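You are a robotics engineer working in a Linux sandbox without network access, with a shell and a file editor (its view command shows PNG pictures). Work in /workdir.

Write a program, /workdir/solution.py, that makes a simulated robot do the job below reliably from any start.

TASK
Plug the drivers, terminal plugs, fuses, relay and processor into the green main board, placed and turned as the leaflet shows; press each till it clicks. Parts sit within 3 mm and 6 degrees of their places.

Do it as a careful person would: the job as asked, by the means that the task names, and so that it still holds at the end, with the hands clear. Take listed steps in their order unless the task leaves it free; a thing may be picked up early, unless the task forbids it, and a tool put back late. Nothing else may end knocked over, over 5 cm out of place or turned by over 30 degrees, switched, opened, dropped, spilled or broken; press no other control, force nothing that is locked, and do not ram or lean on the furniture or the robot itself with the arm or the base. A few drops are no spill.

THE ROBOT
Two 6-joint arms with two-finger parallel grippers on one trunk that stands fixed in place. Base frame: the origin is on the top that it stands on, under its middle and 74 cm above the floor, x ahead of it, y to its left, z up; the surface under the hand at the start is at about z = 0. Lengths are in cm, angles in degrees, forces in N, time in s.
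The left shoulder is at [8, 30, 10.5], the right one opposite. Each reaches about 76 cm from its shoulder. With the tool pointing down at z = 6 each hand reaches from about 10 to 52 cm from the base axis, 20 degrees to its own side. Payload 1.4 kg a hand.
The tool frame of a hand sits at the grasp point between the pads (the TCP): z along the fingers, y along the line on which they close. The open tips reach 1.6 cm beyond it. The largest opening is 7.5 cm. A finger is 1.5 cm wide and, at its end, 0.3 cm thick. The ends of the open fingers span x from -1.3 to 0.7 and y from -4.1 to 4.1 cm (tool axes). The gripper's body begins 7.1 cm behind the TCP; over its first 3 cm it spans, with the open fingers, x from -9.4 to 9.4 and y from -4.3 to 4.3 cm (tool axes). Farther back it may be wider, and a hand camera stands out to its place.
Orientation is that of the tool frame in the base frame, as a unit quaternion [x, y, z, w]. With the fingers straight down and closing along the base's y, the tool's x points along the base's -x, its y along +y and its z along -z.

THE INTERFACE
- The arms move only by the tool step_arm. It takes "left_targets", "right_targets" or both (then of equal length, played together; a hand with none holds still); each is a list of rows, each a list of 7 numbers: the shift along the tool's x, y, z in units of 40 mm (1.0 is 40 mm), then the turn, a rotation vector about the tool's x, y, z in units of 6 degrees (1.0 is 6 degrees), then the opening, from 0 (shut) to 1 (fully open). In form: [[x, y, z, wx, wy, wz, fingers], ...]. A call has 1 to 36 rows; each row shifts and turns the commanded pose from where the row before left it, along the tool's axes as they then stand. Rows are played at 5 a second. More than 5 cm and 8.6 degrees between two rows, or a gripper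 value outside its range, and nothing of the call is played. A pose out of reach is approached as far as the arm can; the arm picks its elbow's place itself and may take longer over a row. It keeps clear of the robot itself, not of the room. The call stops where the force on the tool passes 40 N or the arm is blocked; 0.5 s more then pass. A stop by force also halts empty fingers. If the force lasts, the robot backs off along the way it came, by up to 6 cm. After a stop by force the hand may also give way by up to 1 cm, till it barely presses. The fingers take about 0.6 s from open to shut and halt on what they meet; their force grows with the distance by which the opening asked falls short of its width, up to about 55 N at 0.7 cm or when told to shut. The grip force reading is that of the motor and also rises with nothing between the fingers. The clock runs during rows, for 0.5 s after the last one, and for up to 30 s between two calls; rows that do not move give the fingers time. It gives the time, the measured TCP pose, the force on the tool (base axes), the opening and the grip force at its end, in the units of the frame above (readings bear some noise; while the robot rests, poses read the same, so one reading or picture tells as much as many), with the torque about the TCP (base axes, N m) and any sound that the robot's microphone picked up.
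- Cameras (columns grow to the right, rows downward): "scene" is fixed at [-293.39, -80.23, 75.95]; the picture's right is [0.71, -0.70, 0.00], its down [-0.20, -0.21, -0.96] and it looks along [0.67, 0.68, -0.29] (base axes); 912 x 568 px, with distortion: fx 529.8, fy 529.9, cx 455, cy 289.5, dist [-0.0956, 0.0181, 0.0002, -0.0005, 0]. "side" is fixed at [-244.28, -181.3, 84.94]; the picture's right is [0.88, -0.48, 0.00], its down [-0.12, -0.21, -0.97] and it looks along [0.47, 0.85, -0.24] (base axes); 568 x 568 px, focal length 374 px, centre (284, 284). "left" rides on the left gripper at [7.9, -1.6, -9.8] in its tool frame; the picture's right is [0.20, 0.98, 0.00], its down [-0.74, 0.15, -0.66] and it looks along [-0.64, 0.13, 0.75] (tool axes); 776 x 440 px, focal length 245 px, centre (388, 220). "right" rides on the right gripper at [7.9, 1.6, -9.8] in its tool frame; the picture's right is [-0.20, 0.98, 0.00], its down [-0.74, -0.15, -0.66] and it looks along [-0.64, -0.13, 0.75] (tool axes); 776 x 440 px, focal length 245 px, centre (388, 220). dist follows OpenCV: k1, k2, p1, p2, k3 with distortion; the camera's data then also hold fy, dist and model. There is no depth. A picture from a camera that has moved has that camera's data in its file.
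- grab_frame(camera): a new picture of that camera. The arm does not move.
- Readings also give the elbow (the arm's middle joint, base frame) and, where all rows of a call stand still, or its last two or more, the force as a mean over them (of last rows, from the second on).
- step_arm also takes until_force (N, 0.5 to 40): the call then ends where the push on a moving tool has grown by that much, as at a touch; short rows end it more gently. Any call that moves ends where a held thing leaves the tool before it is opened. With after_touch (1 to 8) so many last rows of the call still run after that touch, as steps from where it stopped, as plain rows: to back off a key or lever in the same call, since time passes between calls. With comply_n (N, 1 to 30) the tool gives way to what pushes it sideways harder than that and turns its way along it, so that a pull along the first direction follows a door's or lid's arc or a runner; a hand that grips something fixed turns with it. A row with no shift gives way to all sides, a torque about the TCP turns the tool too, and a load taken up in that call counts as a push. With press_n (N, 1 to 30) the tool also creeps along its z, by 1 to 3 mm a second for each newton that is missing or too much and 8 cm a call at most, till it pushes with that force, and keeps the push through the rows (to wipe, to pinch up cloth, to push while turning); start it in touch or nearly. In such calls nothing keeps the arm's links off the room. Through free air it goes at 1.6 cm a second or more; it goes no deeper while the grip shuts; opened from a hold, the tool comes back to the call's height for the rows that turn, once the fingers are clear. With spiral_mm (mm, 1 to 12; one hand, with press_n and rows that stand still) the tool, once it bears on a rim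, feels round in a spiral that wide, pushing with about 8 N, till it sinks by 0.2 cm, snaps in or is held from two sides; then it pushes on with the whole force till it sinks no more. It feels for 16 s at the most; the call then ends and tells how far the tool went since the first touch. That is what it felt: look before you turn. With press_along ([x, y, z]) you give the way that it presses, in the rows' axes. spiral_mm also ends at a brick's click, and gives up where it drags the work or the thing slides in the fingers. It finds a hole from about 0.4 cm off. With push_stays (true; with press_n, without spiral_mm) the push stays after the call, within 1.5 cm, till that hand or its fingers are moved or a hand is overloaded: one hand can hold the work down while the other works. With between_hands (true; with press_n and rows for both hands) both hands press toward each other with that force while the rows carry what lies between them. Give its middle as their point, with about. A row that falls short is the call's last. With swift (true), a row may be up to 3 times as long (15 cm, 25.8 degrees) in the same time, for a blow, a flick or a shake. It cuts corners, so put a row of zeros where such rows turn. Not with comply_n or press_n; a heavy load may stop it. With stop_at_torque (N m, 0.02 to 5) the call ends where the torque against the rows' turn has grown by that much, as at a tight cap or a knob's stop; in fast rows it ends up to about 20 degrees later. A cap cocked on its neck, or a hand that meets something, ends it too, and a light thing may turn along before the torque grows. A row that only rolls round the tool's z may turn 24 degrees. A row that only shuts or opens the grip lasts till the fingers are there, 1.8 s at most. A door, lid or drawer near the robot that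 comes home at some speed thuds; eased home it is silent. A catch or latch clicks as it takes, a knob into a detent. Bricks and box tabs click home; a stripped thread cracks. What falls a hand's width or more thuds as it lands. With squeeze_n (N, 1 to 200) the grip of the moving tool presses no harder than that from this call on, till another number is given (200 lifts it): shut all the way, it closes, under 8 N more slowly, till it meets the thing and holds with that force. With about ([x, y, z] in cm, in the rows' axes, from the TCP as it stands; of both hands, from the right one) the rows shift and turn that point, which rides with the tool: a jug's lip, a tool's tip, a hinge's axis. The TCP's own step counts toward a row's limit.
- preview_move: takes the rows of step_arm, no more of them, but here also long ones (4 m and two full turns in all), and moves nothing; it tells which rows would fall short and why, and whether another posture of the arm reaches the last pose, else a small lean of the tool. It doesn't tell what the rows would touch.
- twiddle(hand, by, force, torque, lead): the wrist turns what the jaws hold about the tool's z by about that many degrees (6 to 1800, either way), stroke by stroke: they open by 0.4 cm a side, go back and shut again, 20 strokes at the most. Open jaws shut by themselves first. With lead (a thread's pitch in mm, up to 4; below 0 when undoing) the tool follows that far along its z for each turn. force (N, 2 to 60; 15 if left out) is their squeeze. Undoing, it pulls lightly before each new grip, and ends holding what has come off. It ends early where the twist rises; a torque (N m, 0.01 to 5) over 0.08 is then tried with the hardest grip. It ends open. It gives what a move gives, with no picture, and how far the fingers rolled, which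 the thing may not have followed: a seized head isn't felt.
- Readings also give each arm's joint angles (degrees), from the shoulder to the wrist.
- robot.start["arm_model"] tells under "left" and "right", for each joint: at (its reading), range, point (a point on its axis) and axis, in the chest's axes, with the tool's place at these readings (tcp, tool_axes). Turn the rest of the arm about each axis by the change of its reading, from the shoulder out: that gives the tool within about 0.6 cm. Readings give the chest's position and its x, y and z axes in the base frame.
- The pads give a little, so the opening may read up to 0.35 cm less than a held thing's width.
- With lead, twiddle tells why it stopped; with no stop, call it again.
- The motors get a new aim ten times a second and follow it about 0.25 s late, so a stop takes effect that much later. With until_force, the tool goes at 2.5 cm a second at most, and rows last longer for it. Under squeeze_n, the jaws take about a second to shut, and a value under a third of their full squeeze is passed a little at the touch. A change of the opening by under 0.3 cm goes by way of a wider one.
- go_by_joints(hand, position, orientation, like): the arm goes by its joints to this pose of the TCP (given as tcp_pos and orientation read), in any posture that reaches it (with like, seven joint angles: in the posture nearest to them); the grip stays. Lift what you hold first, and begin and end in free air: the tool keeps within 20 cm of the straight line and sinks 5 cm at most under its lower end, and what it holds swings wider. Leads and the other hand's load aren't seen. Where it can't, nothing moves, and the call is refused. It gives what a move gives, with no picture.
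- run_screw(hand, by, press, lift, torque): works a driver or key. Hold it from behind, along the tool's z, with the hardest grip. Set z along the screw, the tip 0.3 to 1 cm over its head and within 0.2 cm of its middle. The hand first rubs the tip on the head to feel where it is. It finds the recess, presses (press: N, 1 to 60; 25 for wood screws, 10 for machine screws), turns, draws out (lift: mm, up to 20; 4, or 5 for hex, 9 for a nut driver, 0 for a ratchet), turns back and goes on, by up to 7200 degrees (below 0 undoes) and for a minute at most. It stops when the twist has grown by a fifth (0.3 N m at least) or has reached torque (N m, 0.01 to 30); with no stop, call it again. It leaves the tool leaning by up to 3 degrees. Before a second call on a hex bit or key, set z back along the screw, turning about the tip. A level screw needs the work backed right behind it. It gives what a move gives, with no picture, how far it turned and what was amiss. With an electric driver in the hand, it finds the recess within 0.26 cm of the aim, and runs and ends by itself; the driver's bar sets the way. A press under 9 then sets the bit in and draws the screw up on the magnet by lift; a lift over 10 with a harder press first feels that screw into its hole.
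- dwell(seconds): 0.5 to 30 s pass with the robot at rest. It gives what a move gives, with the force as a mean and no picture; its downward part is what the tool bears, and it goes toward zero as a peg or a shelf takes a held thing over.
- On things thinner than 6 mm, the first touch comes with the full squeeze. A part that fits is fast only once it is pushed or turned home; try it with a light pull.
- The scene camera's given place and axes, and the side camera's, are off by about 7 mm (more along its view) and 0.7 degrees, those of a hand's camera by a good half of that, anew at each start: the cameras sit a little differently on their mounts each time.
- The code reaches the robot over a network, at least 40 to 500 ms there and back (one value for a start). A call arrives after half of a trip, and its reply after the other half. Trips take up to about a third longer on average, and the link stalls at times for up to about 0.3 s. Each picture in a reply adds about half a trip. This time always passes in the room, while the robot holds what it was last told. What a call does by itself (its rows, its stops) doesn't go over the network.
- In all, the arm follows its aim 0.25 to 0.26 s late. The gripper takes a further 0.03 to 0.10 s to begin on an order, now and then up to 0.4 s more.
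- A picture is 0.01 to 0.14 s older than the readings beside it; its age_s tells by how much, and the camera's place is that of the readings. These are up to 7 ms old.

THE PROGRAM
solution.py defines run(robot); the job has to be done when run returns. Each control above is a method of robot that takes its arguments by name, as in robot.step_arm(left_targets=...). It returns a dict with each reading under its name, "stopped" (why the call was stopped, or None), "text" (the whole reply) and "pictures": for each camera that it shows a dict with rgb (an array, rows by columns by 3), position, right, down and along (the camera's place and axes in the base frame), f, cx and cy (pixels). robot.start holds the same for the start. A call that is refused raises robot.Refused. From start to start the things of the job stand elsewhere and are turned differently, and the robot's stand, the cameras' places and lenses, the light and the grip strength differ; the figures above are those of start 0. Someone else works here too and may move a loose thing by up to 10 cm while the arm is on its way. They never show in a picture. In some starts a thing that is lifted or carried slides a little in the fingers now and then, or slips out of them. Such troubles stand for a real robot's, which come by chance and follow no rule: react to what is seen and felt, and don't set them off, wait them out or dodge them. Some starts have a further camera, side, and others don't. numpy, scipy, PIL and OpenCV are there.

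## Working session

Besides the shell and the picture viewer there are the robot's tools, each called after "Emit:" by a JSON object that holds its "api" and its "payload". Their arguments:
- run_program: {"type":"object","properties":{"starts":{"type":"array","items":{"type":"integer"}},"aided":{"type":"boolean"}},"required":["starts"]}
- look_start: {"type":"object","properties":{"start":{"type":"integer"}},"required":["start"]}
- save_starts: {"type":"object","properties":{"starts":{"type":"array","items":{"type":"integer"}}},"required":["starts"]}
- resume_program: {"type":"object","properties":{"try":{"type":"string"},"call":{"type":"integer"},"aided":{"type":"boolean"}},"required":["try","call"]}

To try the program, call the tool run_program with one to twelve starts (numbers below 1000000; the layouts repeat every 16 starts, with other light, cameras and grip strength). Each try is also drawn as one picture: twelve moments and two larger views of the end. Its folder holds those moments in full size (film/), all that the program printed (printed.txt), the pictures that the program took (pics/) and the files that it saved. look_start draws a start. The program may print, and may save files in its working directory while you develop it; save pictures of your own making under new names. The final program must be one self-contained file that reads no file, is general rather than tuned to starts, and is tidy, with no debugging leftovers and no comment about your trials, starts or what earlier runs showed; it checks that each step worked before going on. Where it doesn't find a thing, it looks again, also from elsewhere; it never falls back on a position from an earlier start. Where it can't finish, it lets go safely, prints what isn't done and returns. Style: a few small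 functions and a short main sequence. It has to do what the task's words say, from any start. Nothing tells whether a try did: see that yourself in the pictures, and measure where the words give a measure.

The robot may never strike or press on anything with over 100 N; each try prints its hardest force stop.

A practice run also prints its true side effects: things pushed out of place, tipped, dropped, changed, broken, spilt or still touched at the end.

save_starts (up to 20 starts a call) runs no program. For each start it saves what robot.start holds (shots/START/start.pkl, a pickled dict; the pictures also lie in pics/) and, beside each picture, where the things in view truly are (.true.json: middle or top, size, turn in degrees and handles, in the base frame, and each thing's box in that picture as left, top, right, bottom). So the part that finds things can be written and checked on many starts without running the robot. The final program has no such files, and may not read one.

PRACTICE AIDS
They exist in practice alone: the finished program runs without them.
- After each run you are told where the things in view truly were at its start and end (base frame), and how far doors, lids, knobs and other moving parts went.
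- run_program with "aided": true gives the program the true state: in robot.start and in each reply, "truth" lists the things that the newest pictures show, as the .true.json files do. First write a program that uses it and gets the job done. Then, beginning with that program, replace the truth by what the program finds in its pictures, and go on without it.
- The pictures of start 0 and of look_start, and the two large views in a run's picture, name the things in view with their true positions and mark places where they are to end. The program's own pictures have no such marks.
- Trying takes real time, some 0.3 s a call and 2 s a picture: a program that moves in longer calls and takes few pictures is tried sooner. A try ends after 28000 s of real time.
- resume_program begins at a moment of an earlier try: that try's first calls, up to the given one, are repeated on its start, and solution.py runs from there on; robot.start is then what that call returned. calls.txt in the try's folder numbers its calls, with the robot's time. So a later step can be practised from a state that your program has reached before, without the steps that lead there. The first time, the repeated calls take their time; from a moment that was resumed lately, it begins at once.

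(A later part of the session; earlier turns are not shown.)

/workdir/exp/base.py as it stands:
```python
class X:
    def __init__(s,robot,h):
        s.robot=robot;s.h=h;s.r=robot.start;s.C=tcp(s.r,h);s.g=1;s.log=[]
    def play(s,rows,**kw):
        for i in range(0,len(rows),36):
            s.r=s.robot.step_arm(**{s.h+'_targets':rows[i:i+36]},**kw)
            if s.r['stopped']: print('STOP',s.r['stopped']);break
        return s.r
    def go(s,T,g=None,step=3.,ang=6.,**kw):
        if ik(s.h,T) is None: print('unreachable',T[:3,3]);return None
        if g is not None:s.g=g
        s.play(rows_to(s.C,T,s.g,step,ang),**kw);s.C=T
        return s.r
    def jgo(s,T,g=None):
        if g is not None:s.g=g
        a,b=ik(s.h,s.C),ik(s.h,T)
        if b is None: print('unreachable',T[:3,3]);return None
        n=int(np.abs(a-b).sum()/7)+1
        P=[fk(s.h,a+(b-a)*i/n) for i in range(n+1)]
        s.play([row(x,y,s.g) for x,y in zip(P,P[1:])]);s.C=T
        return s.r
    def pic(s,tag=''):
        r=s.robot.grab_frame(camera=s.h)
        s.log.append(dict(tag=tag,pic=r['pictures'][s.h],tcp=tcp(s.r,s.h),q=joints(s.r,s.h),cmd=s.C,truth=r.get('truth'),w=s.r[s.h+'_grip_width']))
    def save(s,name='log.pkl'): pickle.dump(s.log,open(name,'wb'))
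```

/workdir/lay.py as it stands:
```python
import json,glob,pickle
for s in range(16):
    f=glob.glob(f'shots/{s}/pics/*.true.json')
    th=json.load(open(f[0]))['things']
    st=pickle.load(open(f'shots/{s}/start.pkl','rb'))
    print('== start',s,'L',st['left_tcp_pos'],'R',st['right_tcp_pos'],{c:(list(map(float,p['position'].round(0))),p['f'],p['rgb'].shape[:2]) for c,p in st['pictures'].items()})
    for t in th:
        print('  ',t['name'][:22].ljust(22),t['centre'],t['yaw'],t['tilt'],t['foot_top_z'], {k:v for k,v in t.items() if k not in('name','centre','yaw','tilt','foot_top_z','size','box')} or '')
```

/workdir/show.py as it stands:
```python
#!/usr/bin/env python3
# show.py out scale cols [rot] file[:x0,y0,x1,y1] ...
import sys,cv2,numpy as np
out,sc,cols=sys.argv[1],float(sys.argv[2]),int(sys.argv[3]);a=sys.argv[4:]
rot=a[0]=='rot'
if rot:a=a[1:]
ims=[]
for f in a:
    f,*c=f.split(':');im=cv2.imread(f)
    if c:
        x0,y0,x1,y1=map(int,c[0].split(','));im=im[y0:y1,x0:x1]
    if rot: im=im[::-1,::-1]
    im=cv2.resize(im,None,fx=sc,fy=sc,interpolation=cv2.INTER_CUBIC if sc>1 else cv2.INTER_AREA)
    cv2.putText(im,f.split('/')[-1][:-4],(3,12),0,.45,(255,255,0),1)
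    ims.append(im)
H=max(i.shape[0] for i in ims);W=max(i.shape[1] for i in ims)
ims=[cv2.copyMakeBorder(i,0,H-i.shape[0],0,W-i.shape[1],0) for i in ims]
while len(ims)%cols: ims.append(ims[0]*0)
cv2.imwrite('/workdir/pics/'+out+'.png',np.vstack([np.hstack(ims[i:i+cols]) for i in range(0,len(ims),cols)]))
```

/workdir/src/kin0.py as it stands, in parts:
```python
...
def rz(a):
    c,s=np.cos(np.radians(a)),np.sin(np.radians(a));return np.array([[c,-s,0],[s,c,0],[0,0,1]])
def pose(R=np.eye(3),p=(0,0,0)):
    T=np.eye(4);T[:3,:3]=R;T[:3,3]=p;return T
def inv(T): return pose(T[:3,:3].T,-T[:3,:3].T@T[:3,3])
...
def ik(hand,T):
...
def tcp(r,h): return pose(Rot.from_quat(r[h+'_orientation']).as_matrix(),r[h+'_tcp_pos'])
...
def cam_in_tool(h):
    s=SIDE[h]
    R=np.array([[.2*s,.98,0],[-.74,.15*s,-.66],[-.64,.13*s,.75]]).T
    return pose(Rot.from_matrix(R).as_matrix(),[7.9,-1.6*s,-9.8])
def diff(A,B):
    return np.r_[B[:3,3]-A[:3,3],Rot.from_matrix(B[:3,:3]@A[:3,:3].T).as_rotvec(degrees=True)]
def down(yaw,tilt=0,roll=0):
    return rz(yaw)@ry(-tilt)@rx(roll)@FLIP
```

View /workdir/pics/b.png

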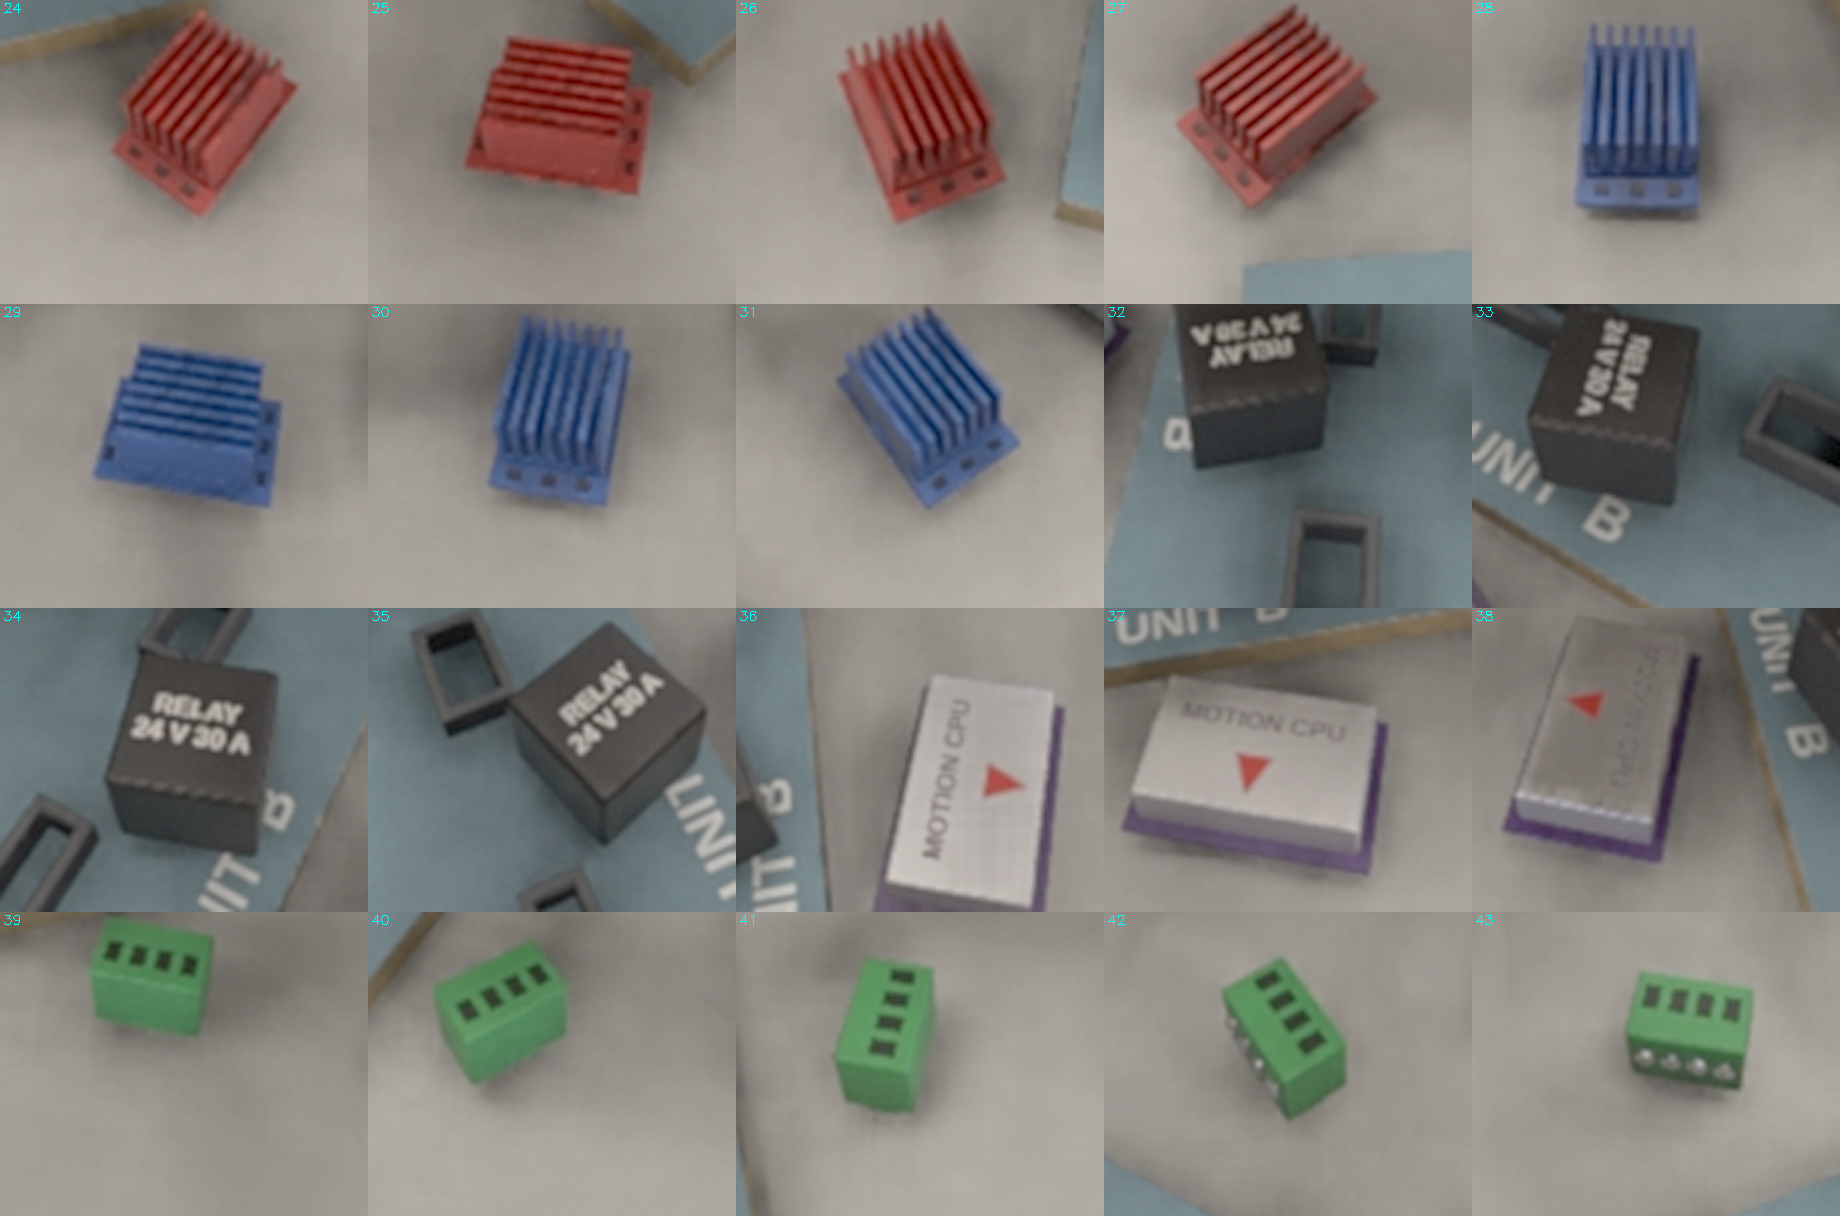

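```bash
cd /workdir
cat > ba.py <<'E'
exec(open('src/kin0.py').read())
from scipy.optimize import least_squares
from scipy.sparse import lil_matrix
L=pickle.load(open('runs/004_start0/log.pkl','rb'))
def campose(p): return pose(Rot.from_matrix(np.array([p['right'],p['down'],p['along']]).T).as_matrix(),p['position'])
B=pose(rz(133),[39.7,21.1,0])
K=np.array([[244.6,0,387.5],[0,244.6,219.5],[0,0,1]])
def H_of(T,z,s,ox,oy):
    E=inv(T);A=np.array([[1/s,0,-ox],[0,-1/s,oy],[0,0,z],[0,0,1]])
    return K@E[:3]@A
def rect(im,T,z,s=25,ox=17,oy=11):
    return cv2.warpPerspective(im,H_of(T,z,s,ox,oy),(int(2*ox*s),int(2*oy*s)),flags=cv2.INTER_CUBIC|cv2.WARP_INVERSE_MAP)
if __name__=='__main__':
    ims=[rect(L[i]['pic']['rgb'][...,::-1],inv(B)@campose(L[i]['pic']),1.9,18) for i in (12,13,15,16,19,20,21,22,23)]
    cv2.imwrite('pics/a.png',np.vstack([np.hstack(ims[i:i+3]) for i in (0,3,6)]))
    print(inv(L[12]['tcp'])@campose(L[12]['pic']))
    np.set_printoptions(precision=4)
    print(np.mean([inv(l['tcp'])@campose(l['pic']) for l in L],0))
E
python3 ba.py
```

```text
[[ 0.2  -0.74 -0.64  7.89]
 [ 0.98  0.15  0.13 -1.66]
 [ 0.   -0.65  0.76 -9.79]
 [ 0.    0.    0.    1.  ]]
[[ 0.203  -0.7384 -0.6431  7.8478]
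 [ 0.9792  0.1539  0.1323 -1.6392]
 [ 0.0013 -0.6566  0.7543 -9.7979]
 [ 0.      0.      0.      1.    ]]
```

View /workdir/pics/a.png

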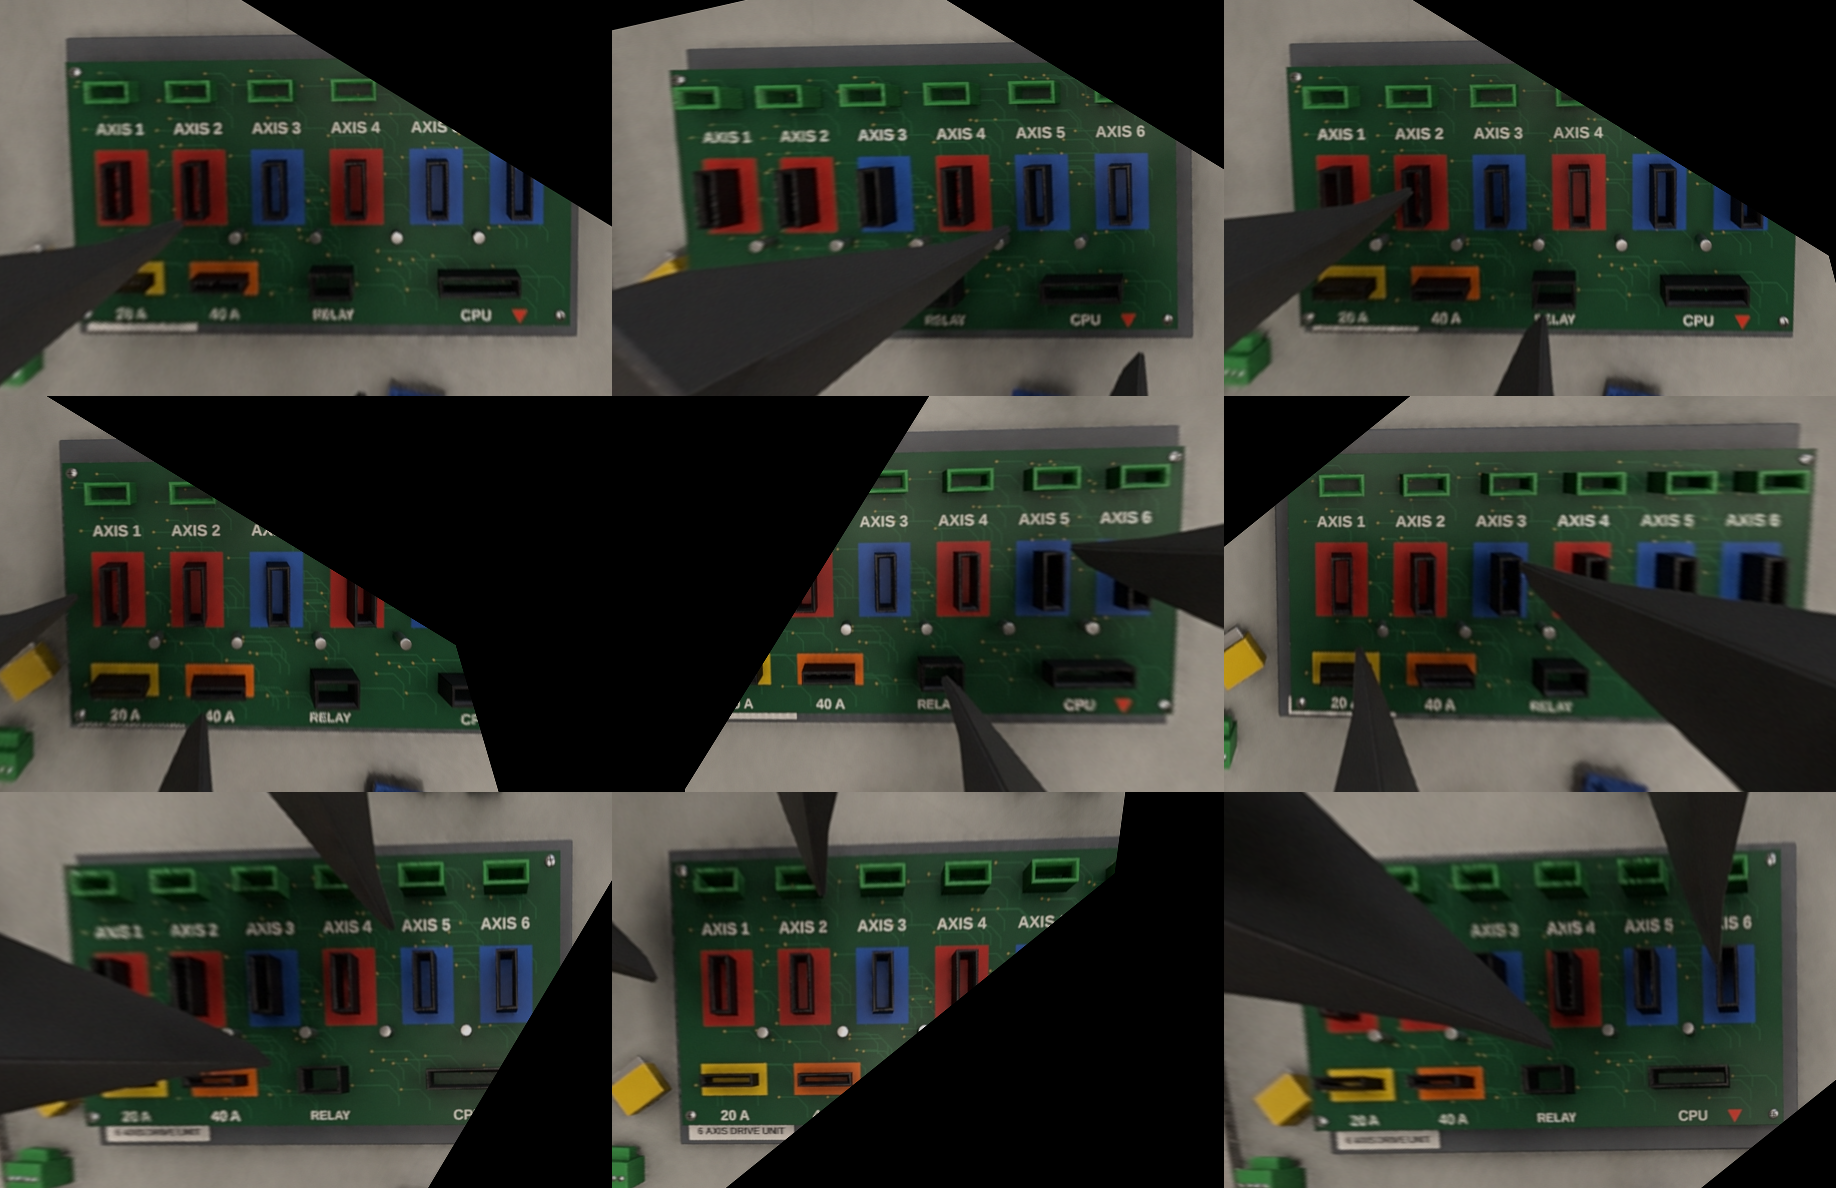

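```bash
cd /workdir; cat > src/vis0.py <<'E'
F,CX,CY,W,H=244.6,387.5,219.5,776,440
PAINT=dict(plate=(.55,.55,.6),pcb=(.2,.42,.26),red=(.85,.22,.2),blue=(.22,.38,.85),yellow=(1.1,.9,.12),orange=(1.2,.55,.14),
  green=(.28,.8,.32),black=(.13,.13,.14),metal=(.9,.9,.92),white=(1.3,1.3,1.3),purple=(.33,.2,.5),teal=(.52,.72,.85),wood=(.55,.43,.27),gold=(.9,.7,.3),grey=(.25,.25,.27))
NAMES=list(PAINT);RGB=np.float32(list(PAINT.values()))
CORNERS=np.array([[i,j,k] for i in(0,1) for j in(0,1) for k in(0,1)])
def box(paint,x,y,w,d,z0,z1): return [x-w/2,y-d/2,z0,x+w/2,y+d/2,z1,NAMES.index(paint)]
def frame(paint,x,y,w,d,z0,z1,t=.25):
    return [box(paint,x+s*(w-t)/2,y,t,d,z0,z1) for s in(-1,1)]+[box(paint,x,y+s*(d-t)/2,w,t,z0,z1) for s in(-1,1)]
def corners(m): return np.where(CORNERS,m[:,None,3:6],m[:,None,:3])
def apply(T,p): return p@T[:3,:3].T+T[:3,3]
def project(p): return p[...,:2]/np.maximum(p[...,2:],.5)*F+[CX,CY]
def campose(p): return pose(Rot.from_matrix(np.array([p['right'],p['down'],p['along']]).T).as_matrix(),p['position'])
def blur(a,s): return cv2.GaussianBlur(a,(0,0),s)
def window(m,T,margin):
    uv=project(apply(T,corners(m))).reshape(-1,2)
    return (*np.clip(uv.min(0)-margin,0,[W-8,H-8]).astype(int),*np.clip(uv.max(0)+margin+1,8,[W,H]).astype(int))
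def render(m,T,win,k):
    x0,y0,x1,y1=win
    u=np.float32((x0-.5+(np.arange((x1-x0)*k)+.5)/k-CX)/F);v=np.float32((y0-.5+(np.arange((y1-y0)*k)+.5)/k-CY)/F)
    R=np.float32(T[:3,:3])[:,:,None,None]
    slope=1/(R[0]*u+(R[1]*v[:,None]+R[2])+1e-12)
    eye=inv(T)[:3,3]
    depth=np.full(slope.shape[1:],1e3,np.float32);face=np.full(depth.shape,-1,np.int16)
    uv=(project(apply(T,corners(m)))-[x0-.5,y0-.5])*k
    for b,(a0,b0),(a1,b1) in zip(m,np.maximum(uv.min(1),0).astype(int),np.maximum(uv.max(1)+1,0).astype(int)):
        s=slope[:,b0:b1,a0:a1]
        if not s.size: continue
        p,q=np.float32(b[:3]-eye)[:,None,None]*s,np.float32(b[3:6]-eye)[:,None,None]*s
        near=np.minimum(p,q);t=near.max(0)
        hit=(t<=np.maximum(p,q).min(0))&(t<depth[b0:b1,a0:a1])&(t>0)
        np.copyto(depth[b0:b1,a0:a1],t,where=hit)
        np.copyto(face[b0:b1,a0:a1],np.where(near[2]==t,np.int16(2),near[1]==t)+np.int16(3*b[6]),where=hit)
    return depth,face
def shrink(a,k): return a if k==1 else cv2.resize(a,None,fx=1/k,fy=1/k,interpolation=cv2.INTER_AREA)
def grow(a,n): return cv2.dilate(a,np.ones((2*n+1,2*n+1),np.uint8))
def smooth(a,w,s): return blur(a*w[...,None],s)/(blur(w,s)[...,None]+1e-6)
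PSF=.75
def paint(C,face,back,k,alpha=None):
    im=shrink(C[face],k);alpha=shrink(np.float32(face>=0),k)
    return blur(im+(1-alpha)[...,None]*back,PSF)
def synth(obs,ok,face,k):
    alpha=shrink(np.float32(face>=0),k)
    back=smooth(obs,(1-grow(np.float32(alpha>0),2))*ok,2.5)
    C=np.vstack([np.repeat(RGB,3,0),np.zeros((1,3),np.float32)])
    lab=face[k//2::k,k//2::k];use=(lab>=0)&(ok>0);lab=lab[use];n=np.bincount(lab,minlength=len(C))
    for _ in range(3):
        res=(obs-paint(C,face,back,k))[use]
        C+=np.stack([np.bincount(lab,res[:,c],len(C)) for c in range(3)],1)/(n[:,None]+8)
    return paint(C,face,back,k),C,back
def flow(depth,win,k,pivot,reach):
    z=-grow(-depth[k//2::k,k//2::k],reach);z=np.where(depth[k//2::k,k//2::k]<900,depth[k//2::k,k//2::k],z)
    return z
def jac(img,z,sel,win,pivot):
    gx,gy=(cv2.Sobel(img,-1,*d,scale=1/8)[sel] for d in((1,0),(0,1)))
    v,u=np.nonzero(sel);ray=np.stack([(u+win[0]-CX)/F,(v+win[1]-CY)/F,np.ones(len(u))],1);zz=z[sel][:,None]
    g=np.stack([gx,gy,-gx*ray[:,:1]-gy*ray[:,1:2]],2)*(F/zz)[...,None]
    return -np.concatenate([g,np.cross((ray*zz-pivot)[:,None],g)],2)
def nudge(T,d,pivot):
    R=Rot.from_rotvec(d[3:]).as_matrix();return pose(R,pivot-R@pivot+d[:3])@T
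def fit(img,ok,m,T,blurs,k,out=None):
    for s in blurs:
        win=window(m,T,8);sl=np.s_[win[1]:win[3],win[0]:win[2]];obs=img[sl]
        depth,face=render(m,T,win,k);syn,C,back=synth(obs,ok[sl],face,k)
        z=flow(depth,win,k,None,3);w=np.float32(z<900)*ok[sl]
        band=lambda a:smooth(a,w,s)-smooth(a,w,3*s+2)
        sb=band(syn);res=band(obs)-sb
        sel=(w>0)&(grow(np.abs(sb).sum(2),2)>.06)
        J=jac(sb,z,sel,win,T[:3,3]);r=res[sel];d=np.zeros(6)
        for _ in range(3):
            e=((r-J@d)**2).sum(1);wt=1/(1+e/(3*np.median(e)))
            Jw=(J*wt[:,None,None]).reshape(-1,6);A=Jw.T@J.reshape(-1,6)
            d=np.linalg.solve(A+1e-6*np.eye(6),Jw.T@r.ravel())
        T=nudge(T,d,T[:3,3])
        if out is not None: out.append((d,float(np.sqrt(np.mean(e))),obs,syn,w))
    return T
def balance(rgb):
    im=np.float32(rgb);px=im[:260:4,::4].reshape(-1,3);v=px.mean(1)
    g=px[(np.ptp(px,axis=1)<.3*v)&(v>70)]
    return im/np.median(g,0)
def finger_mask(h,w=7.5,pad=10):
    m=np.zeros((H,W),np.uint8);E=inv(cam_in_tool(h))
    for s in(-1,1):
        P=np.array([[x,s*(w/2+y),z] for x,y,z in[(.3,0,1.6),(-.5,0,1.6),(0,.3,1.6),(2.8,0,-5.5),(-2.8,0,-5.5),(2.8,1.5,-5.5),(-2.8,1.5,-5.5),(2.8,0,-7.5),(-2.8,0,-7.5),(2.8,1.5,-7.5)]])
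        cv2.fillConvexPoly(m,cv2.convexHull(np.int32(project(apply(E,P)))),1)
    m[320:,180:600]=1
    return np.float32(1-grow(m,pad))
E
cat > bm.py <<'E'
exec(open('src/kin0.py').read());exec(open('src/vis0.py').read())
P0=dict(zb=.4,pw=28,pd=15,py=0,zp=1.9,zs=2.7,zg=2.7,pitch=4.4,ty=5.8,tw=2.5,td=1.3,dy=.6,qw=2.9,qd=4.2,dw=1.25,dd=3.45,f1=-10.5,f2=-5.3,fy=-4.6,gw=3.7,gd=1.8,fw=3.0,fd=.85,rx=.8,ry=-4.6,rw=2.3,rd=1.5,cx=9,cy=-4.6,cw=4.3,cd=1.1,t=.24,tg=.24)
def board(p):
    globals().update({'_'+k:v for k,v in p.items()})
    m=[box('plate',0,0,30,18,0,_zb),box('pcb',0,_py,_pw,_pd,_zp-.16,_zp)]
    for i,c in enumerate('red red blue red blue blue'.split()):
        x=(i-2.5)*_pitch
        m+=[box(c,x,_dy,_qw,_qd,_zp,_zp+.01)]+frame('black',x,_dy,_dw,_dd,_zp,_zs,_t)+frame('green',x,_ty,_tw,_td,_zp,_zg,_tg)
    for x,c in((_f1,'yellow'),(_f2,'orange')): m+=[box(c,x,_fy,_gw,_gd,_zp,_zp+.01)]+frame('black',x,_fy,_fw,_fd,_zp,_zs,_t)
    m+=frame('black',_rx,_ry,_rw,_rd,_zp,_zs,_t)+frame('black',_cx,_cy,_cw,_cd,_zp,_zs,_t)
    return np.array(m)
if __name__=='__main__':
    L=pickle.load(open('runs/004_start0/log.pkl','rb'));B=pose(rz(133),[39.7,21.1,0]);ok=finger_mask('left');Ts={};ims=[]
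    for i in range(12,24):
        T0=inv(campose(L[i]['pic']))@B;out=[];t=time.time()
        T=fit(balance(L[i]['pic']['rgb']),ok,board(P0),T0,(6,6,4,4,3,2,2,1,1,.6,.6),1,out);Ts[i]=T
        print(i,'%.1fs'%(time.time()-t),diff(campose(L[i]['pic']),B@inv(T)),out[-1][0],round(out[-1][1],3))
        if i in(13,19,22):
            o,s,w=out[-1][2:];im=np.hstack([o*(.5+.5*w[...,None]),s])[:300];ims.append(cv2.copyMakeBorder(im,0,0,0,1552-im.shape[1],0))
    cv2.imwrite('pics/a.png',np.vstack(ims)[...,::-1]*180);pickle.dump(Ts,open('d4/Ts.pkl','wb'))
E
python3 bm.py
```

```text
12 0.7s [-0.49 -0.41 -0.44  0.41 -2.96 -0.27] [ 0.    0.   -0.01  0.    0.    0.  ] 0.119
13 0.9s [-0.75 -0.65 -0.58  1.49 -3.64 -0.55] [-0. -0.  0. -0.  0. -0.] 0.108
14 1.0s [-0.7  -0.55 -0.4   1.26 -3.37 -0.48] [ 0.  0. -0.  0.  0.  0.] 0.105
15 1.2s [-0.35 -0.61 -0.33  0.65 -2.29 -0.04] [ 0.  0.  0. -0.  0.  0.] 0.122
16 1.1s [-0.34 -0.84 -0.36  1.21 -2.33  0.2 ] [ 0. -0. -0. -0.  0.  0.] 0.121
17 0.9s [-0.42 -0.91 -0.51  1.17 -2.85 -0.11] [ 0.01  0.    0.    0.   -0.   -0.  ] 0.14
18 0.9s [-0.53 -0.56 -0.49  0.6  -3.12 -1.13] [ 0.01  0.    0.01  0.   -0.   -0.  ] 0.137
19 1.0s [-0.2  -0.36 -0.11  1.46 -2.32 -0.83] [ 0.    0.   -0.01  0.    0.    0.  ] 0.155
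20 0.8s [-0.22 -0.3  -0.18  0.75 -2.83 -0.67] [ 0.  0.  0. -0. -0. -0.] 0.115
21 0.8s [-1.34 -0.87  0.38  2.26 -4.75 -0.67] [ 0.  0. -0. -0.  0. -0.] 0.122
22 1.0s [-1.37 -0.98  0.54  2.32 -4.81 -0.4 ] [ 0.   -0.   -0.01  0.    0.    0.  ] 0.169
23 0.7s [-1.06 -0.93  0.74  2.67 -4.03 -1.  ] [-0.   -0.    0.01 -0.   -0.   -0.  ] 0.123[ WARN:0@11.286] global loadsave.cpp:1063 imwrite_ Unsupported depth image for selected encoder is fallbacked to CV_8U.
```

View /workdir/pics/a.png

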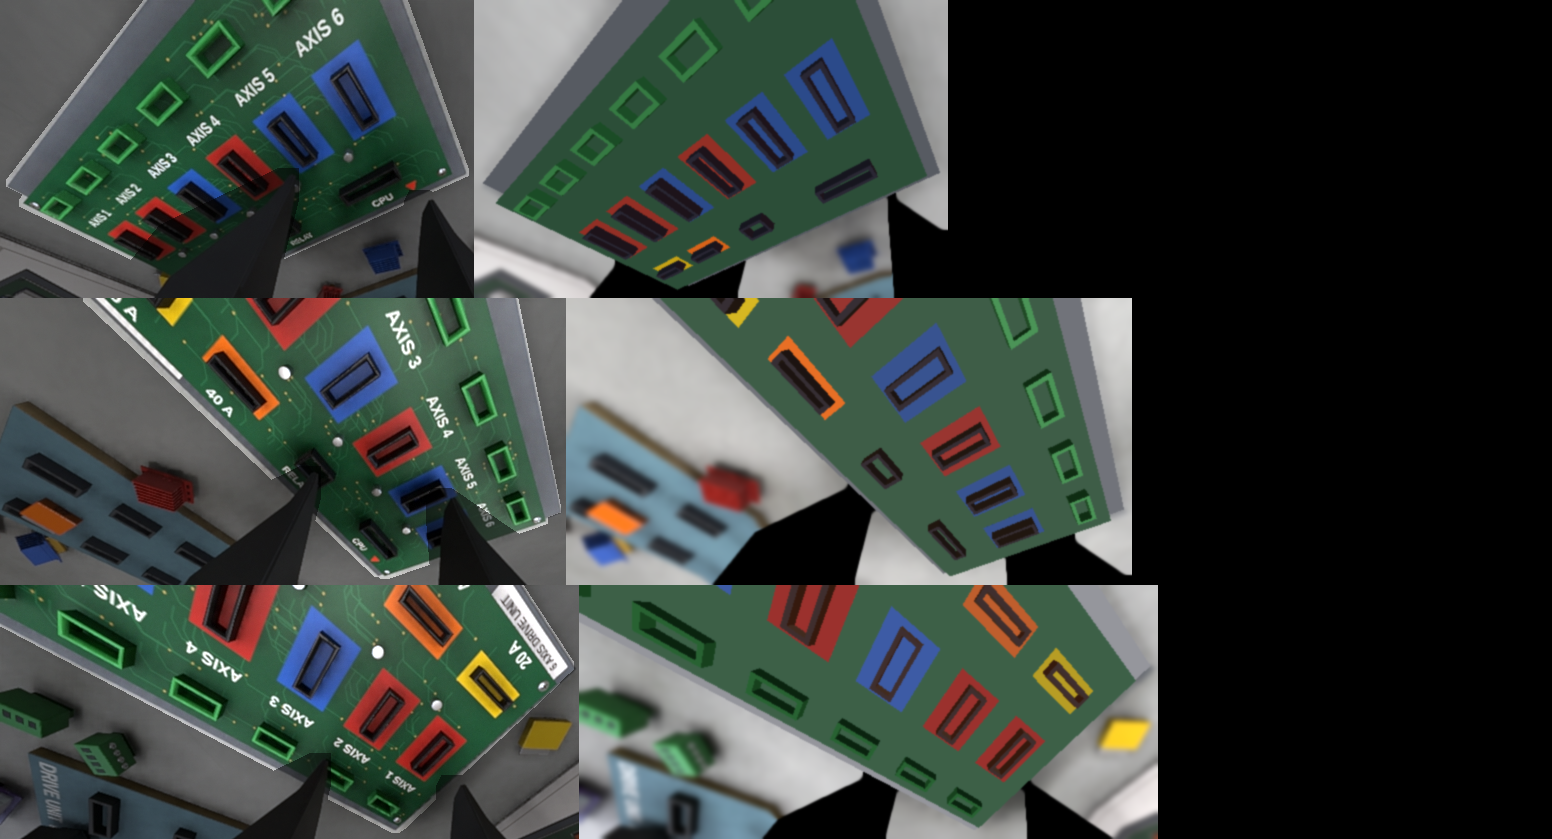

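```bash
cd /workdir; cat > calib.py <<'E'
def calib(views,make,P,free,k,iters=3,h=.03,s=.6,blurs=(.6,),intr=()):
    """views: list of [img, ok, T]; joint Gauss-Newton on model parameters and poses"""
    for it in range(iters):
        names=list(free)+list(intr);n=len(names);S=np.zeros((n,n));b=np.zeros(n);tot=0
        for v in views:
            img,ok,T=v;m=make(P);T=v[2]=fit(img,ok,m,T,blurs,k)
            win=window(m,T,8);sl=np.s_[win[1]:win[3],win[0]:win[2]];obs=img[sl]
            depth,face=render(m,T,win,k);syn,C,back=synth(obs,ok[sl],face,k)
            z=flow(depth,win,k,None,3);w=np.float32(z<900)*ok[sl]
            band=lambda a:smooth(a,w,s)-smooth(a,w,3*s+2)
            sb=band(syn);sel=(w>0)&(grow(np.abs(sb).sum(2),2)>.06);r=(band(obs)-sb)[sel]
            J=[jac(sb,z,sel,win,T[:3,3])]
            for q in names:
                ims=[]
                for sg in(1,-1):
                    if q in intr: globals()[q]+=sg*h*10
                    ims.append(paint(C,render(make({**P,q:P.get(q,0)+sg*h}),T,win,k)[1],back,k))
                    if q in intr: globals()[q]-=sg*h*10
                J.append((band(ims[0]-ims[1])[sel]/(2*h))[...,None])
            J=np.concatenate(J,2);e=(r**2).sum(1);wt=1/(1+e/(3*np.median(e)));tot+=np.median(e)
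            Jw=(J*wt[:,None,None]).reshape(-1,6+n);A=Jw.T@J.reshape(-1,6+n);g=Jw.T@r.ravel()
            X=np.linalg.solve(A[:6,:6],np.c_[A[:6,6:],g[:6]]);S+=A[6:,6:]-A[6:,:6]@X[:,:-1];b+=g[6:]-A[6:,:6]@X[:,-1]
        d=np.linalg.solve(S+1e-3*np.diag(np.diag(S))+1e-2*np.eye(n),b)
        for q,x in zip(names,d):
            if q in intr: globals()[q]+=10*x
            else: P[q]+=float(np.clip(x,-.1,.1))
        print(it,round(tot*1000/len(views),3),' '.join(f'{q}={(globals() if q in intr else P)[q]:.3f}' for q in names),flush=True)
    return P
E
cat > t.py <<'E'
__name__='x'
exec(open('bm.py').read());exec(open('calib.py').read())
L=pickle.load(open('runs/004_start0/log.pkl','rb'));Ts=pickle.load(open('d4/Ts.pkl','rb'));ok=finger_mask('left',pad=14)
V=[[balance(L[i]['pic']['rgb']),ok,Ts[i]] for i in (13,14,16,19,20,22,23)]
P=calib(V,board,dict(P0),list(P0),1,4,h=.06,blurs=(1,.6))
P=calib(V,board,P,list(P0),2,3,intr=('F','CX','CY'))
pickle.dump(P,open('d4/P.pkl','wb'))
E
time python3 t.py
```

```text
0 3.343 zb=0.434 pw=27.976 pd=14.991 py=-0.005 zp=1.888 zs=2.673 zg=2.700 pitch=4.396 ty=5.793 tw=2.463 td=1.283 dy=0.558 qw=2.914 qd=4.198 dw=1.221 dd=3.415 f1=-10.544 f2=-5.316 fy=-4.631 gw=3.720 gd=1.841 fw=2.992 fd=0.802 rx=0.804 ry=-4.625 rw=2.297 rd=1.503 cx=8.964 cy=-4.627 cw=4.320 cd=1.114 t=0.244 tg=0.260
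1 2.903 zb=0.463 pw=27.958 pd=14.987 py=-0.008 zp=1.875 zs=2.657 zg=2.699 pitch=4.392 ty=5.792 tw=2.440 td=1.265 dy=0.525 qw=2.921 qd=4.198 dw=1.197 dd=3.380 f1=-10.590 f2=-5.333 fy=-4.656 gw=3.741 gd=1.853 fw=2.978 fd=0.768 rx=0.803 ry=-4.645 rw=2.295 rd=1.503 cx=8.929 cy=-4.650 cw=4.333 cd=1.123 t=0.245 tg=0.267
2 2.634 zb=0.495 pw=27.949 pd=14.987 py=-0.008 zp=1.864 zs=2.652 zg=2.704 pitch=4.389 ty=5.795 tw=2.425 td=1.245 dy=0.495 qw=2.924 qd=4.199 dw=1.177 dd=3.345 f1=-10.639 f2=-5.347 fy=-4.680 gw=3.764 gd=1.848 fw=2.966 fd=0.742 rx=0.804 ry=-4.664 rw=2.293 rd=1.500 cx=8.902 cy=-4.673 cw=4.343 cd=1.126 t=0.244 tg=0.270
3 2.456 zb=0.524 pw=27.946 pd=14.980 py=-0.005 zp=1.856 zs=2.650 zg=2.710 pitch=4.388 ty=5.797 tw=2.412 td=1.224 dy=0.469 qw=2.925 qd=4.200 dw=1.162 dd=3.310 f1=-10.684 f2=-5.359 fy=-4.702 gw=3.787 gd=1.844 fw=2.951 fd=0.725 rx=0.804 ry=-4.683 rw=2.296 rd=1.496 cx=8.879 cy=-4.693 cw=4.352 cd=1.125 t=0.242 tg=0.266
0 2.228 zb=0.545 pw=27.953 pd=14.976 py=-0.004 zp=1.839 zs=2.644 zg=2.705 pitch=4.389 ty=5.796 tw=2.397 td=1.203 dy=0.446 qw=2.926 qd=4.209 dw=1.150 dd=3.273 f1=-10.724 f2=-5.370 fy=-4.726 gw=3.809 gd=1.846 fw=2.936 fd=0.711 rx=0.804 ry=-4.705 rw=2.300 rd=1.493 cx=8.864 cy=-4.715 cw=4.358 cd=1.123 t=0.239 tg=0.256 F=244.516 CX=387.423 CY=219.574
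1 2.085 zb=0.560 pw=27.966 pd=14.971 py=-0.000 zp=1.827 zs=2.641 zg=2.701 pitch=4.392 ty=5.796 tw=2.387 td=1.189 dy=0.430 qw=2.928 qd=4.218 dw=1.142 dd=3.234 f1=-10.751 f2=-5.379 fy=-4.745 gw=3.824 gd=1.846 fw=2.926 fd=0.704 rx=0.805 ry=-4.723 rw=2.302 rd=1.491 cx=8.851 cy=-4.732 cw=4.362 cd=1.121 t=0.237 tg=0.248 F=244.413 CX=387.376 CY=219.647
2 2.005 zb=0.569 pw=27.976 pd=14.964 py=0.004 zp=1.820 zs=2.641 zg=2.698 pitch=4.394 ty=5.797 tw=2.381 td=1.180 dy=0.418 qw=2.930 qd=4.224 dw=1.137 dd=3.197 f1=-10.766 f2=-5.385 fy=-4.760 gw=3.833 gd=1.847 fw=2.920 fd=0.701 rx=0.805 ry=-4.735 rw=2.305 rd=1.488 cx=8.839 cy=-4.744 cw=4.360 cd=1.118 t=0.236 tg=0.241 F=244.323 CX=387.340 CY=219.706
real	1m8.933s
user	1m18.117s
sys	0m2.713s
```

```bash
cd /workdir; python3 - <<'E'
s=open('calib.py').read()
s=s.replace("wt=1/(1+e/(3*np.median(e)))","wt=1/(1+e/(3*np.median(e)+.25*grow((sb**2).sum(2),2)[sel]))").replace("np.clip(x,-.1,.1)","np.clip(1.5*x,-.1,.1)")
open('calib.py','w').write(s)
s=open('src/vis0.py').read()
s=s.replace("wt=1/(1+e/(3*np.median(e)))","wt=1/(1+e/(3*np.median(e)+.25*grow((sb**2).sum(2),2)[sel]))")
open('src/vis0.py','w').write(s)
E
cat > t.py <<'E'
__name__='x'
exec(open('bm.py').read());exec(open('calib.py').read())
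L=pickle.load(open('runs/004_start0/log.pkl','rb'));Ts=pickle.load(open('d4/Ts.pkl','rb'));ok=finger_mask('left',pad=14)
V=[[balance(L[i]['pic']['rgb']),ok,Ts[i]] for i in range(12,24)]
P=pickle.load(open('d4/P.pkl','rb'))
P=calib(V,board,P,list(P0),2,7,intr=('F','CX','CY'),blurs=(1,.6))
pickle.dump(P,open('d4/P.pkl','wb'))
E
time python3 t.py | tail -2
```

```text
5 1.948 zb=0.588 pw=27.965 pd=14.949 py=0.021 zp=1.802 zs=2.655 zg=2.695 pitch=4.397 ty=5.791 tw=2.380 td=1.177 dy=0.387 qw=2.933 qd=4.239 dw=1.130 dd=3.118 f1=-10.776 f2=-5.388 fy=-4.800 gw=3.843 gd=1.854 fw=2.903 fd=0.693 rx=0.802 ry=-4.778 rw=2.317 rd=1.489 cx=8.799 cy=-4.787 cw=4.333 cd=1.109 t=0.238 tg=0.225 F=243.865 CX=387.458 CY=219.618
6 1.949 zb=0.588 pw=27.964 pd=14.947 py=0.021 zp=1.803 zs=2.656 zg=2.697 pitch=4.397 ty=5.790 tw=2.380 td=1.177 dy=0.388 qw=2.933 qd=4.239 dw=1.130 dd=3.117 f1=-10.775 f2=-5.387 fy=-4.800 gw=3.842 gd=1.854 fw=2.903 fd=0.693 rx=0.802 ry=-4.777 rw=2.317 rd=1.489 cx=8.798 cy=-4.787 cw=4.333 cd=1.109 t=0.238 tg=0.224 F=243.759 CX=387.452 CY=219.631
real	3m33.241s
user	3m26.031s
sys	0m32.687s
```

```bash
cd /workdir
cat > exp/p3.py <<'E'
def run(robot):
    x=X(robot,'left');y=X(robot,'right')
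    rng=np.random.default_rng(0);B=pose(rz(121),[31.3,30.6,0]);E=cam_in_tool('left')
    n=0;Ts=[]
    while len(Ts)<40:
        p=(B@[rng.uniform(-12,12),rng.uniform(-6,6),rng.uniform(7,13),1])[:3]
        T=pose(down(rng.uniform(-180,180),rng.uniform(-50,25),rng.uniform(-15,15)),p)
        c=T@E
        if ik('left',T) is None or c[2,3]<12 or T[0,3]-16*T[0,2]>48: continue
        g=np.array([[a,b,2,1] for a in(-11,-5,0,5,11) for b in(-5,0,5)])@(inv(c)@B).T
        uv=g[:,:2]/g[:,2:3]*245
        if np.mean((g[:,2]>0)&(abs(uv[:,0])<380)&(uv[:,1]>-215)&(uv[:,1]<20))<.6: continue
        Ts.append(T)
    while Ts:
        q=ik('left',x.C);T=Ts.pop(int(np.argmin([np.abs(ik('left',T)-q).sum() for T in Ts])))
        x.jgo(T);x.go(T);x.pic('cal')
    T=pose(down(0),[36,30,8]);x.jgo(T)
    for d in [(1,0,0),(-1,0,0),(0,1,0),(0,-1,0),(0,0,1),(0,0,-1)]:
        x.go(pose(p=np.array(d)*2.)@T);x.go(T,step=.5);x.go(T);x.pic('lash')
    for k in [1,2,3,4,5,6,5,4,3,2,1,0]:
        x.go(pose(p=[.1*k,.1*k,0])@T);x.pic('fine');print(k,diff(T,tcp(x.r,'left')))
    x.go(pose(down(-30,20),[38,18,14]))
    for p,yaw,tilt in [((49,14,7),-45,35),((49,14,7),10,35),((52,14,6),-20,15),((53,12,6),20,10),((50,12,6),-80,5)]:
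        if x.jgo(pose(down(yaw,tilt),p)): x.pic('part')
    x.jgo(pose(down(-50,20),[35,0,14]))
    for p,yaw,tilt in [((34.8,-9,7),-55,30),((34,-9,7),-20,30),((34,-8,7),-90,30)]:
        if x.jgo(pose(down(yaw,tilt),p)): x.pic('relay')
    x.jgo(pose(down(-50,0),[28,4,12]))
    y.jgo(pose(down(85,50),[26,-20,17]))
    for yaw,g in[(0,1),(0,0),(-90,1),(-90,0),(-45,.5),(-160,.5)]:
        x.jgo(pose(down(yaw,0),[28,4,12]),g);x.go(x.C);y.pic('grip');y.log[-1]['other']=tcp(x.r,'left')
    y.jgo(pose(down(0,0),[30,-30,10]))
    for g in(1,.5,.3,0): y.go(y.C,g);y.go(y.C);y.pic('fing')
    x.save();y.save('logr.pkl')
E
cat src/kin0.py exp/base.py exp/p3.py > solution.py
```

```text
(no output)
```

Emit:
{"api": "run_program", "payload": {"starts": [15], "aided": true}}

```text
start 15: the program ran to its end; ended at 288 s after 218 calls; force stops 0; side effects: none; picture: runs/005_start15/film.png
truly, at the start (base frame, cm): green main board middle [31.3, 30.6, 1.4], turned 121.0 degrees; motor driver middle [51.3, 17.8, 1.2], turned 58.0 degrees; motor driver middle [64.7, 46.2, 1.1], turned 57.0 degrees; motor driver middle [46.5, 42.0, 2.2], turned 19.0 degrees; motor driver middle [59.0, 13.4, 1.2], turned 34.0 degrees; motor driver middle [62.3, 35.9, 2.1], turned 10.0 degrees; motor driver middle [57.7, 54.3, 1.2], turned 136.0 degrees; terminal plug middle [48.6, 12.4, 1.3], turned -18.0 degrees; terminal plug middle [29.7, -1.2, 2.3], turned -156.0 degrees; terminal plug middle [13.0, 17.4, 1.3], turned -9.0 degrees; terminal plug middle [42.4, 3.9, 1.3], turned -155.0 degrees; plug-in fuse middle [52.6, 12.3, 0.4], turned -163.0 degrees; plug-in fuse middle [73.5, 31.7, 0.4], turned 25.0 degrees; power relay middle [34.8, -11.5, 1.4], turned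 58.0 degrees; processor module middle [21.9, 15.1, 2.1], turned -76.0 degrees; drive unit parts board middle [58.4, 39.4, 1.0], turned -137.0 degrees
truly, at the end (base frame, cm): green main board middle [31.3, 30.6, 1.4], turned 121.0 degrees; motor driver middle [51.3, 17.8, 1.2], turned 58.0 degrees; motor driver middle [64.7, 46.2, 1.1], turned 57.0 degrees; motor driver middle [46.5, 42.0, 2.2], turned 19.0 degrees; motor driver middle [59.0, 13.4, 1.2], turned 34.0 degrees; motor driver middle [62.3, 35.9, 2.1], turned 10.0 degrees; motor driver middle [57.7, 54.3, 1.2], turned 136.0 degrees; terminal plug middle [48.6, 12.4, 1.3], turned -18.0 degrees; terminal plug middle [29.7, -1.2, 2.3], turned -156.0 degrees; terminal plug middle [13.0, 17.4, 1.3], turned -9.0 degrees; terminal plug middle [42.4, 3.9, 1.3], turned -155.0 degrees; terminal plug middle [22.6, 6.5, 2.3], turned -13.0 degrees; terminal plug middle [9.9, 1.3, 1.3], turned -61.0 degrees; plug-in fuse middle [52.6, 12.3, 0.4], turned -163.0 degrees; plug-in fuse middle [73.5, 31.7, 0.4], turned 25.0 degrees; power relay middle [34.8, -11.5, 1.4], turned 58.0 degrees
1 [ 0.15 -0.05 -0.39 -0.34  0.46  0.  ]
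2 [ 0.22  0.06 -0.27 -0.34  0.34  0.  ]
3 [ 0.23  0.15 -0.29 -0.34  0.23  0.  ]
4 [ 0.43  0.16 -0.17 -0.34 -0.11  0.  ]
5 [ 0.58  0.24 -0.13 -0.34 -0.23  0.  ]
6 [ 0.71  0.26 -0.08 -0.34 -0.23  0.  ]
5 [ 0.71  0.27 -0.07 -0.34 -0.23  0.  ]
4 [ 0.7   0.21 -0.07 -0.34 -0.23  0.  ]
3 [ 0.52  0.12 -0.18 -0.34  0.11 -0.23]
2 [ 0.48  0.11 -0.18 -0.34  0.11 -0.11]
1 [ 0.22  0.07 -0.19 -0.34  0.34 -0.23]
0 [ 0.03 -0.03 -0.19 -0.34  0.46 -0.23]
unreachable [53. 12.  6.]
```

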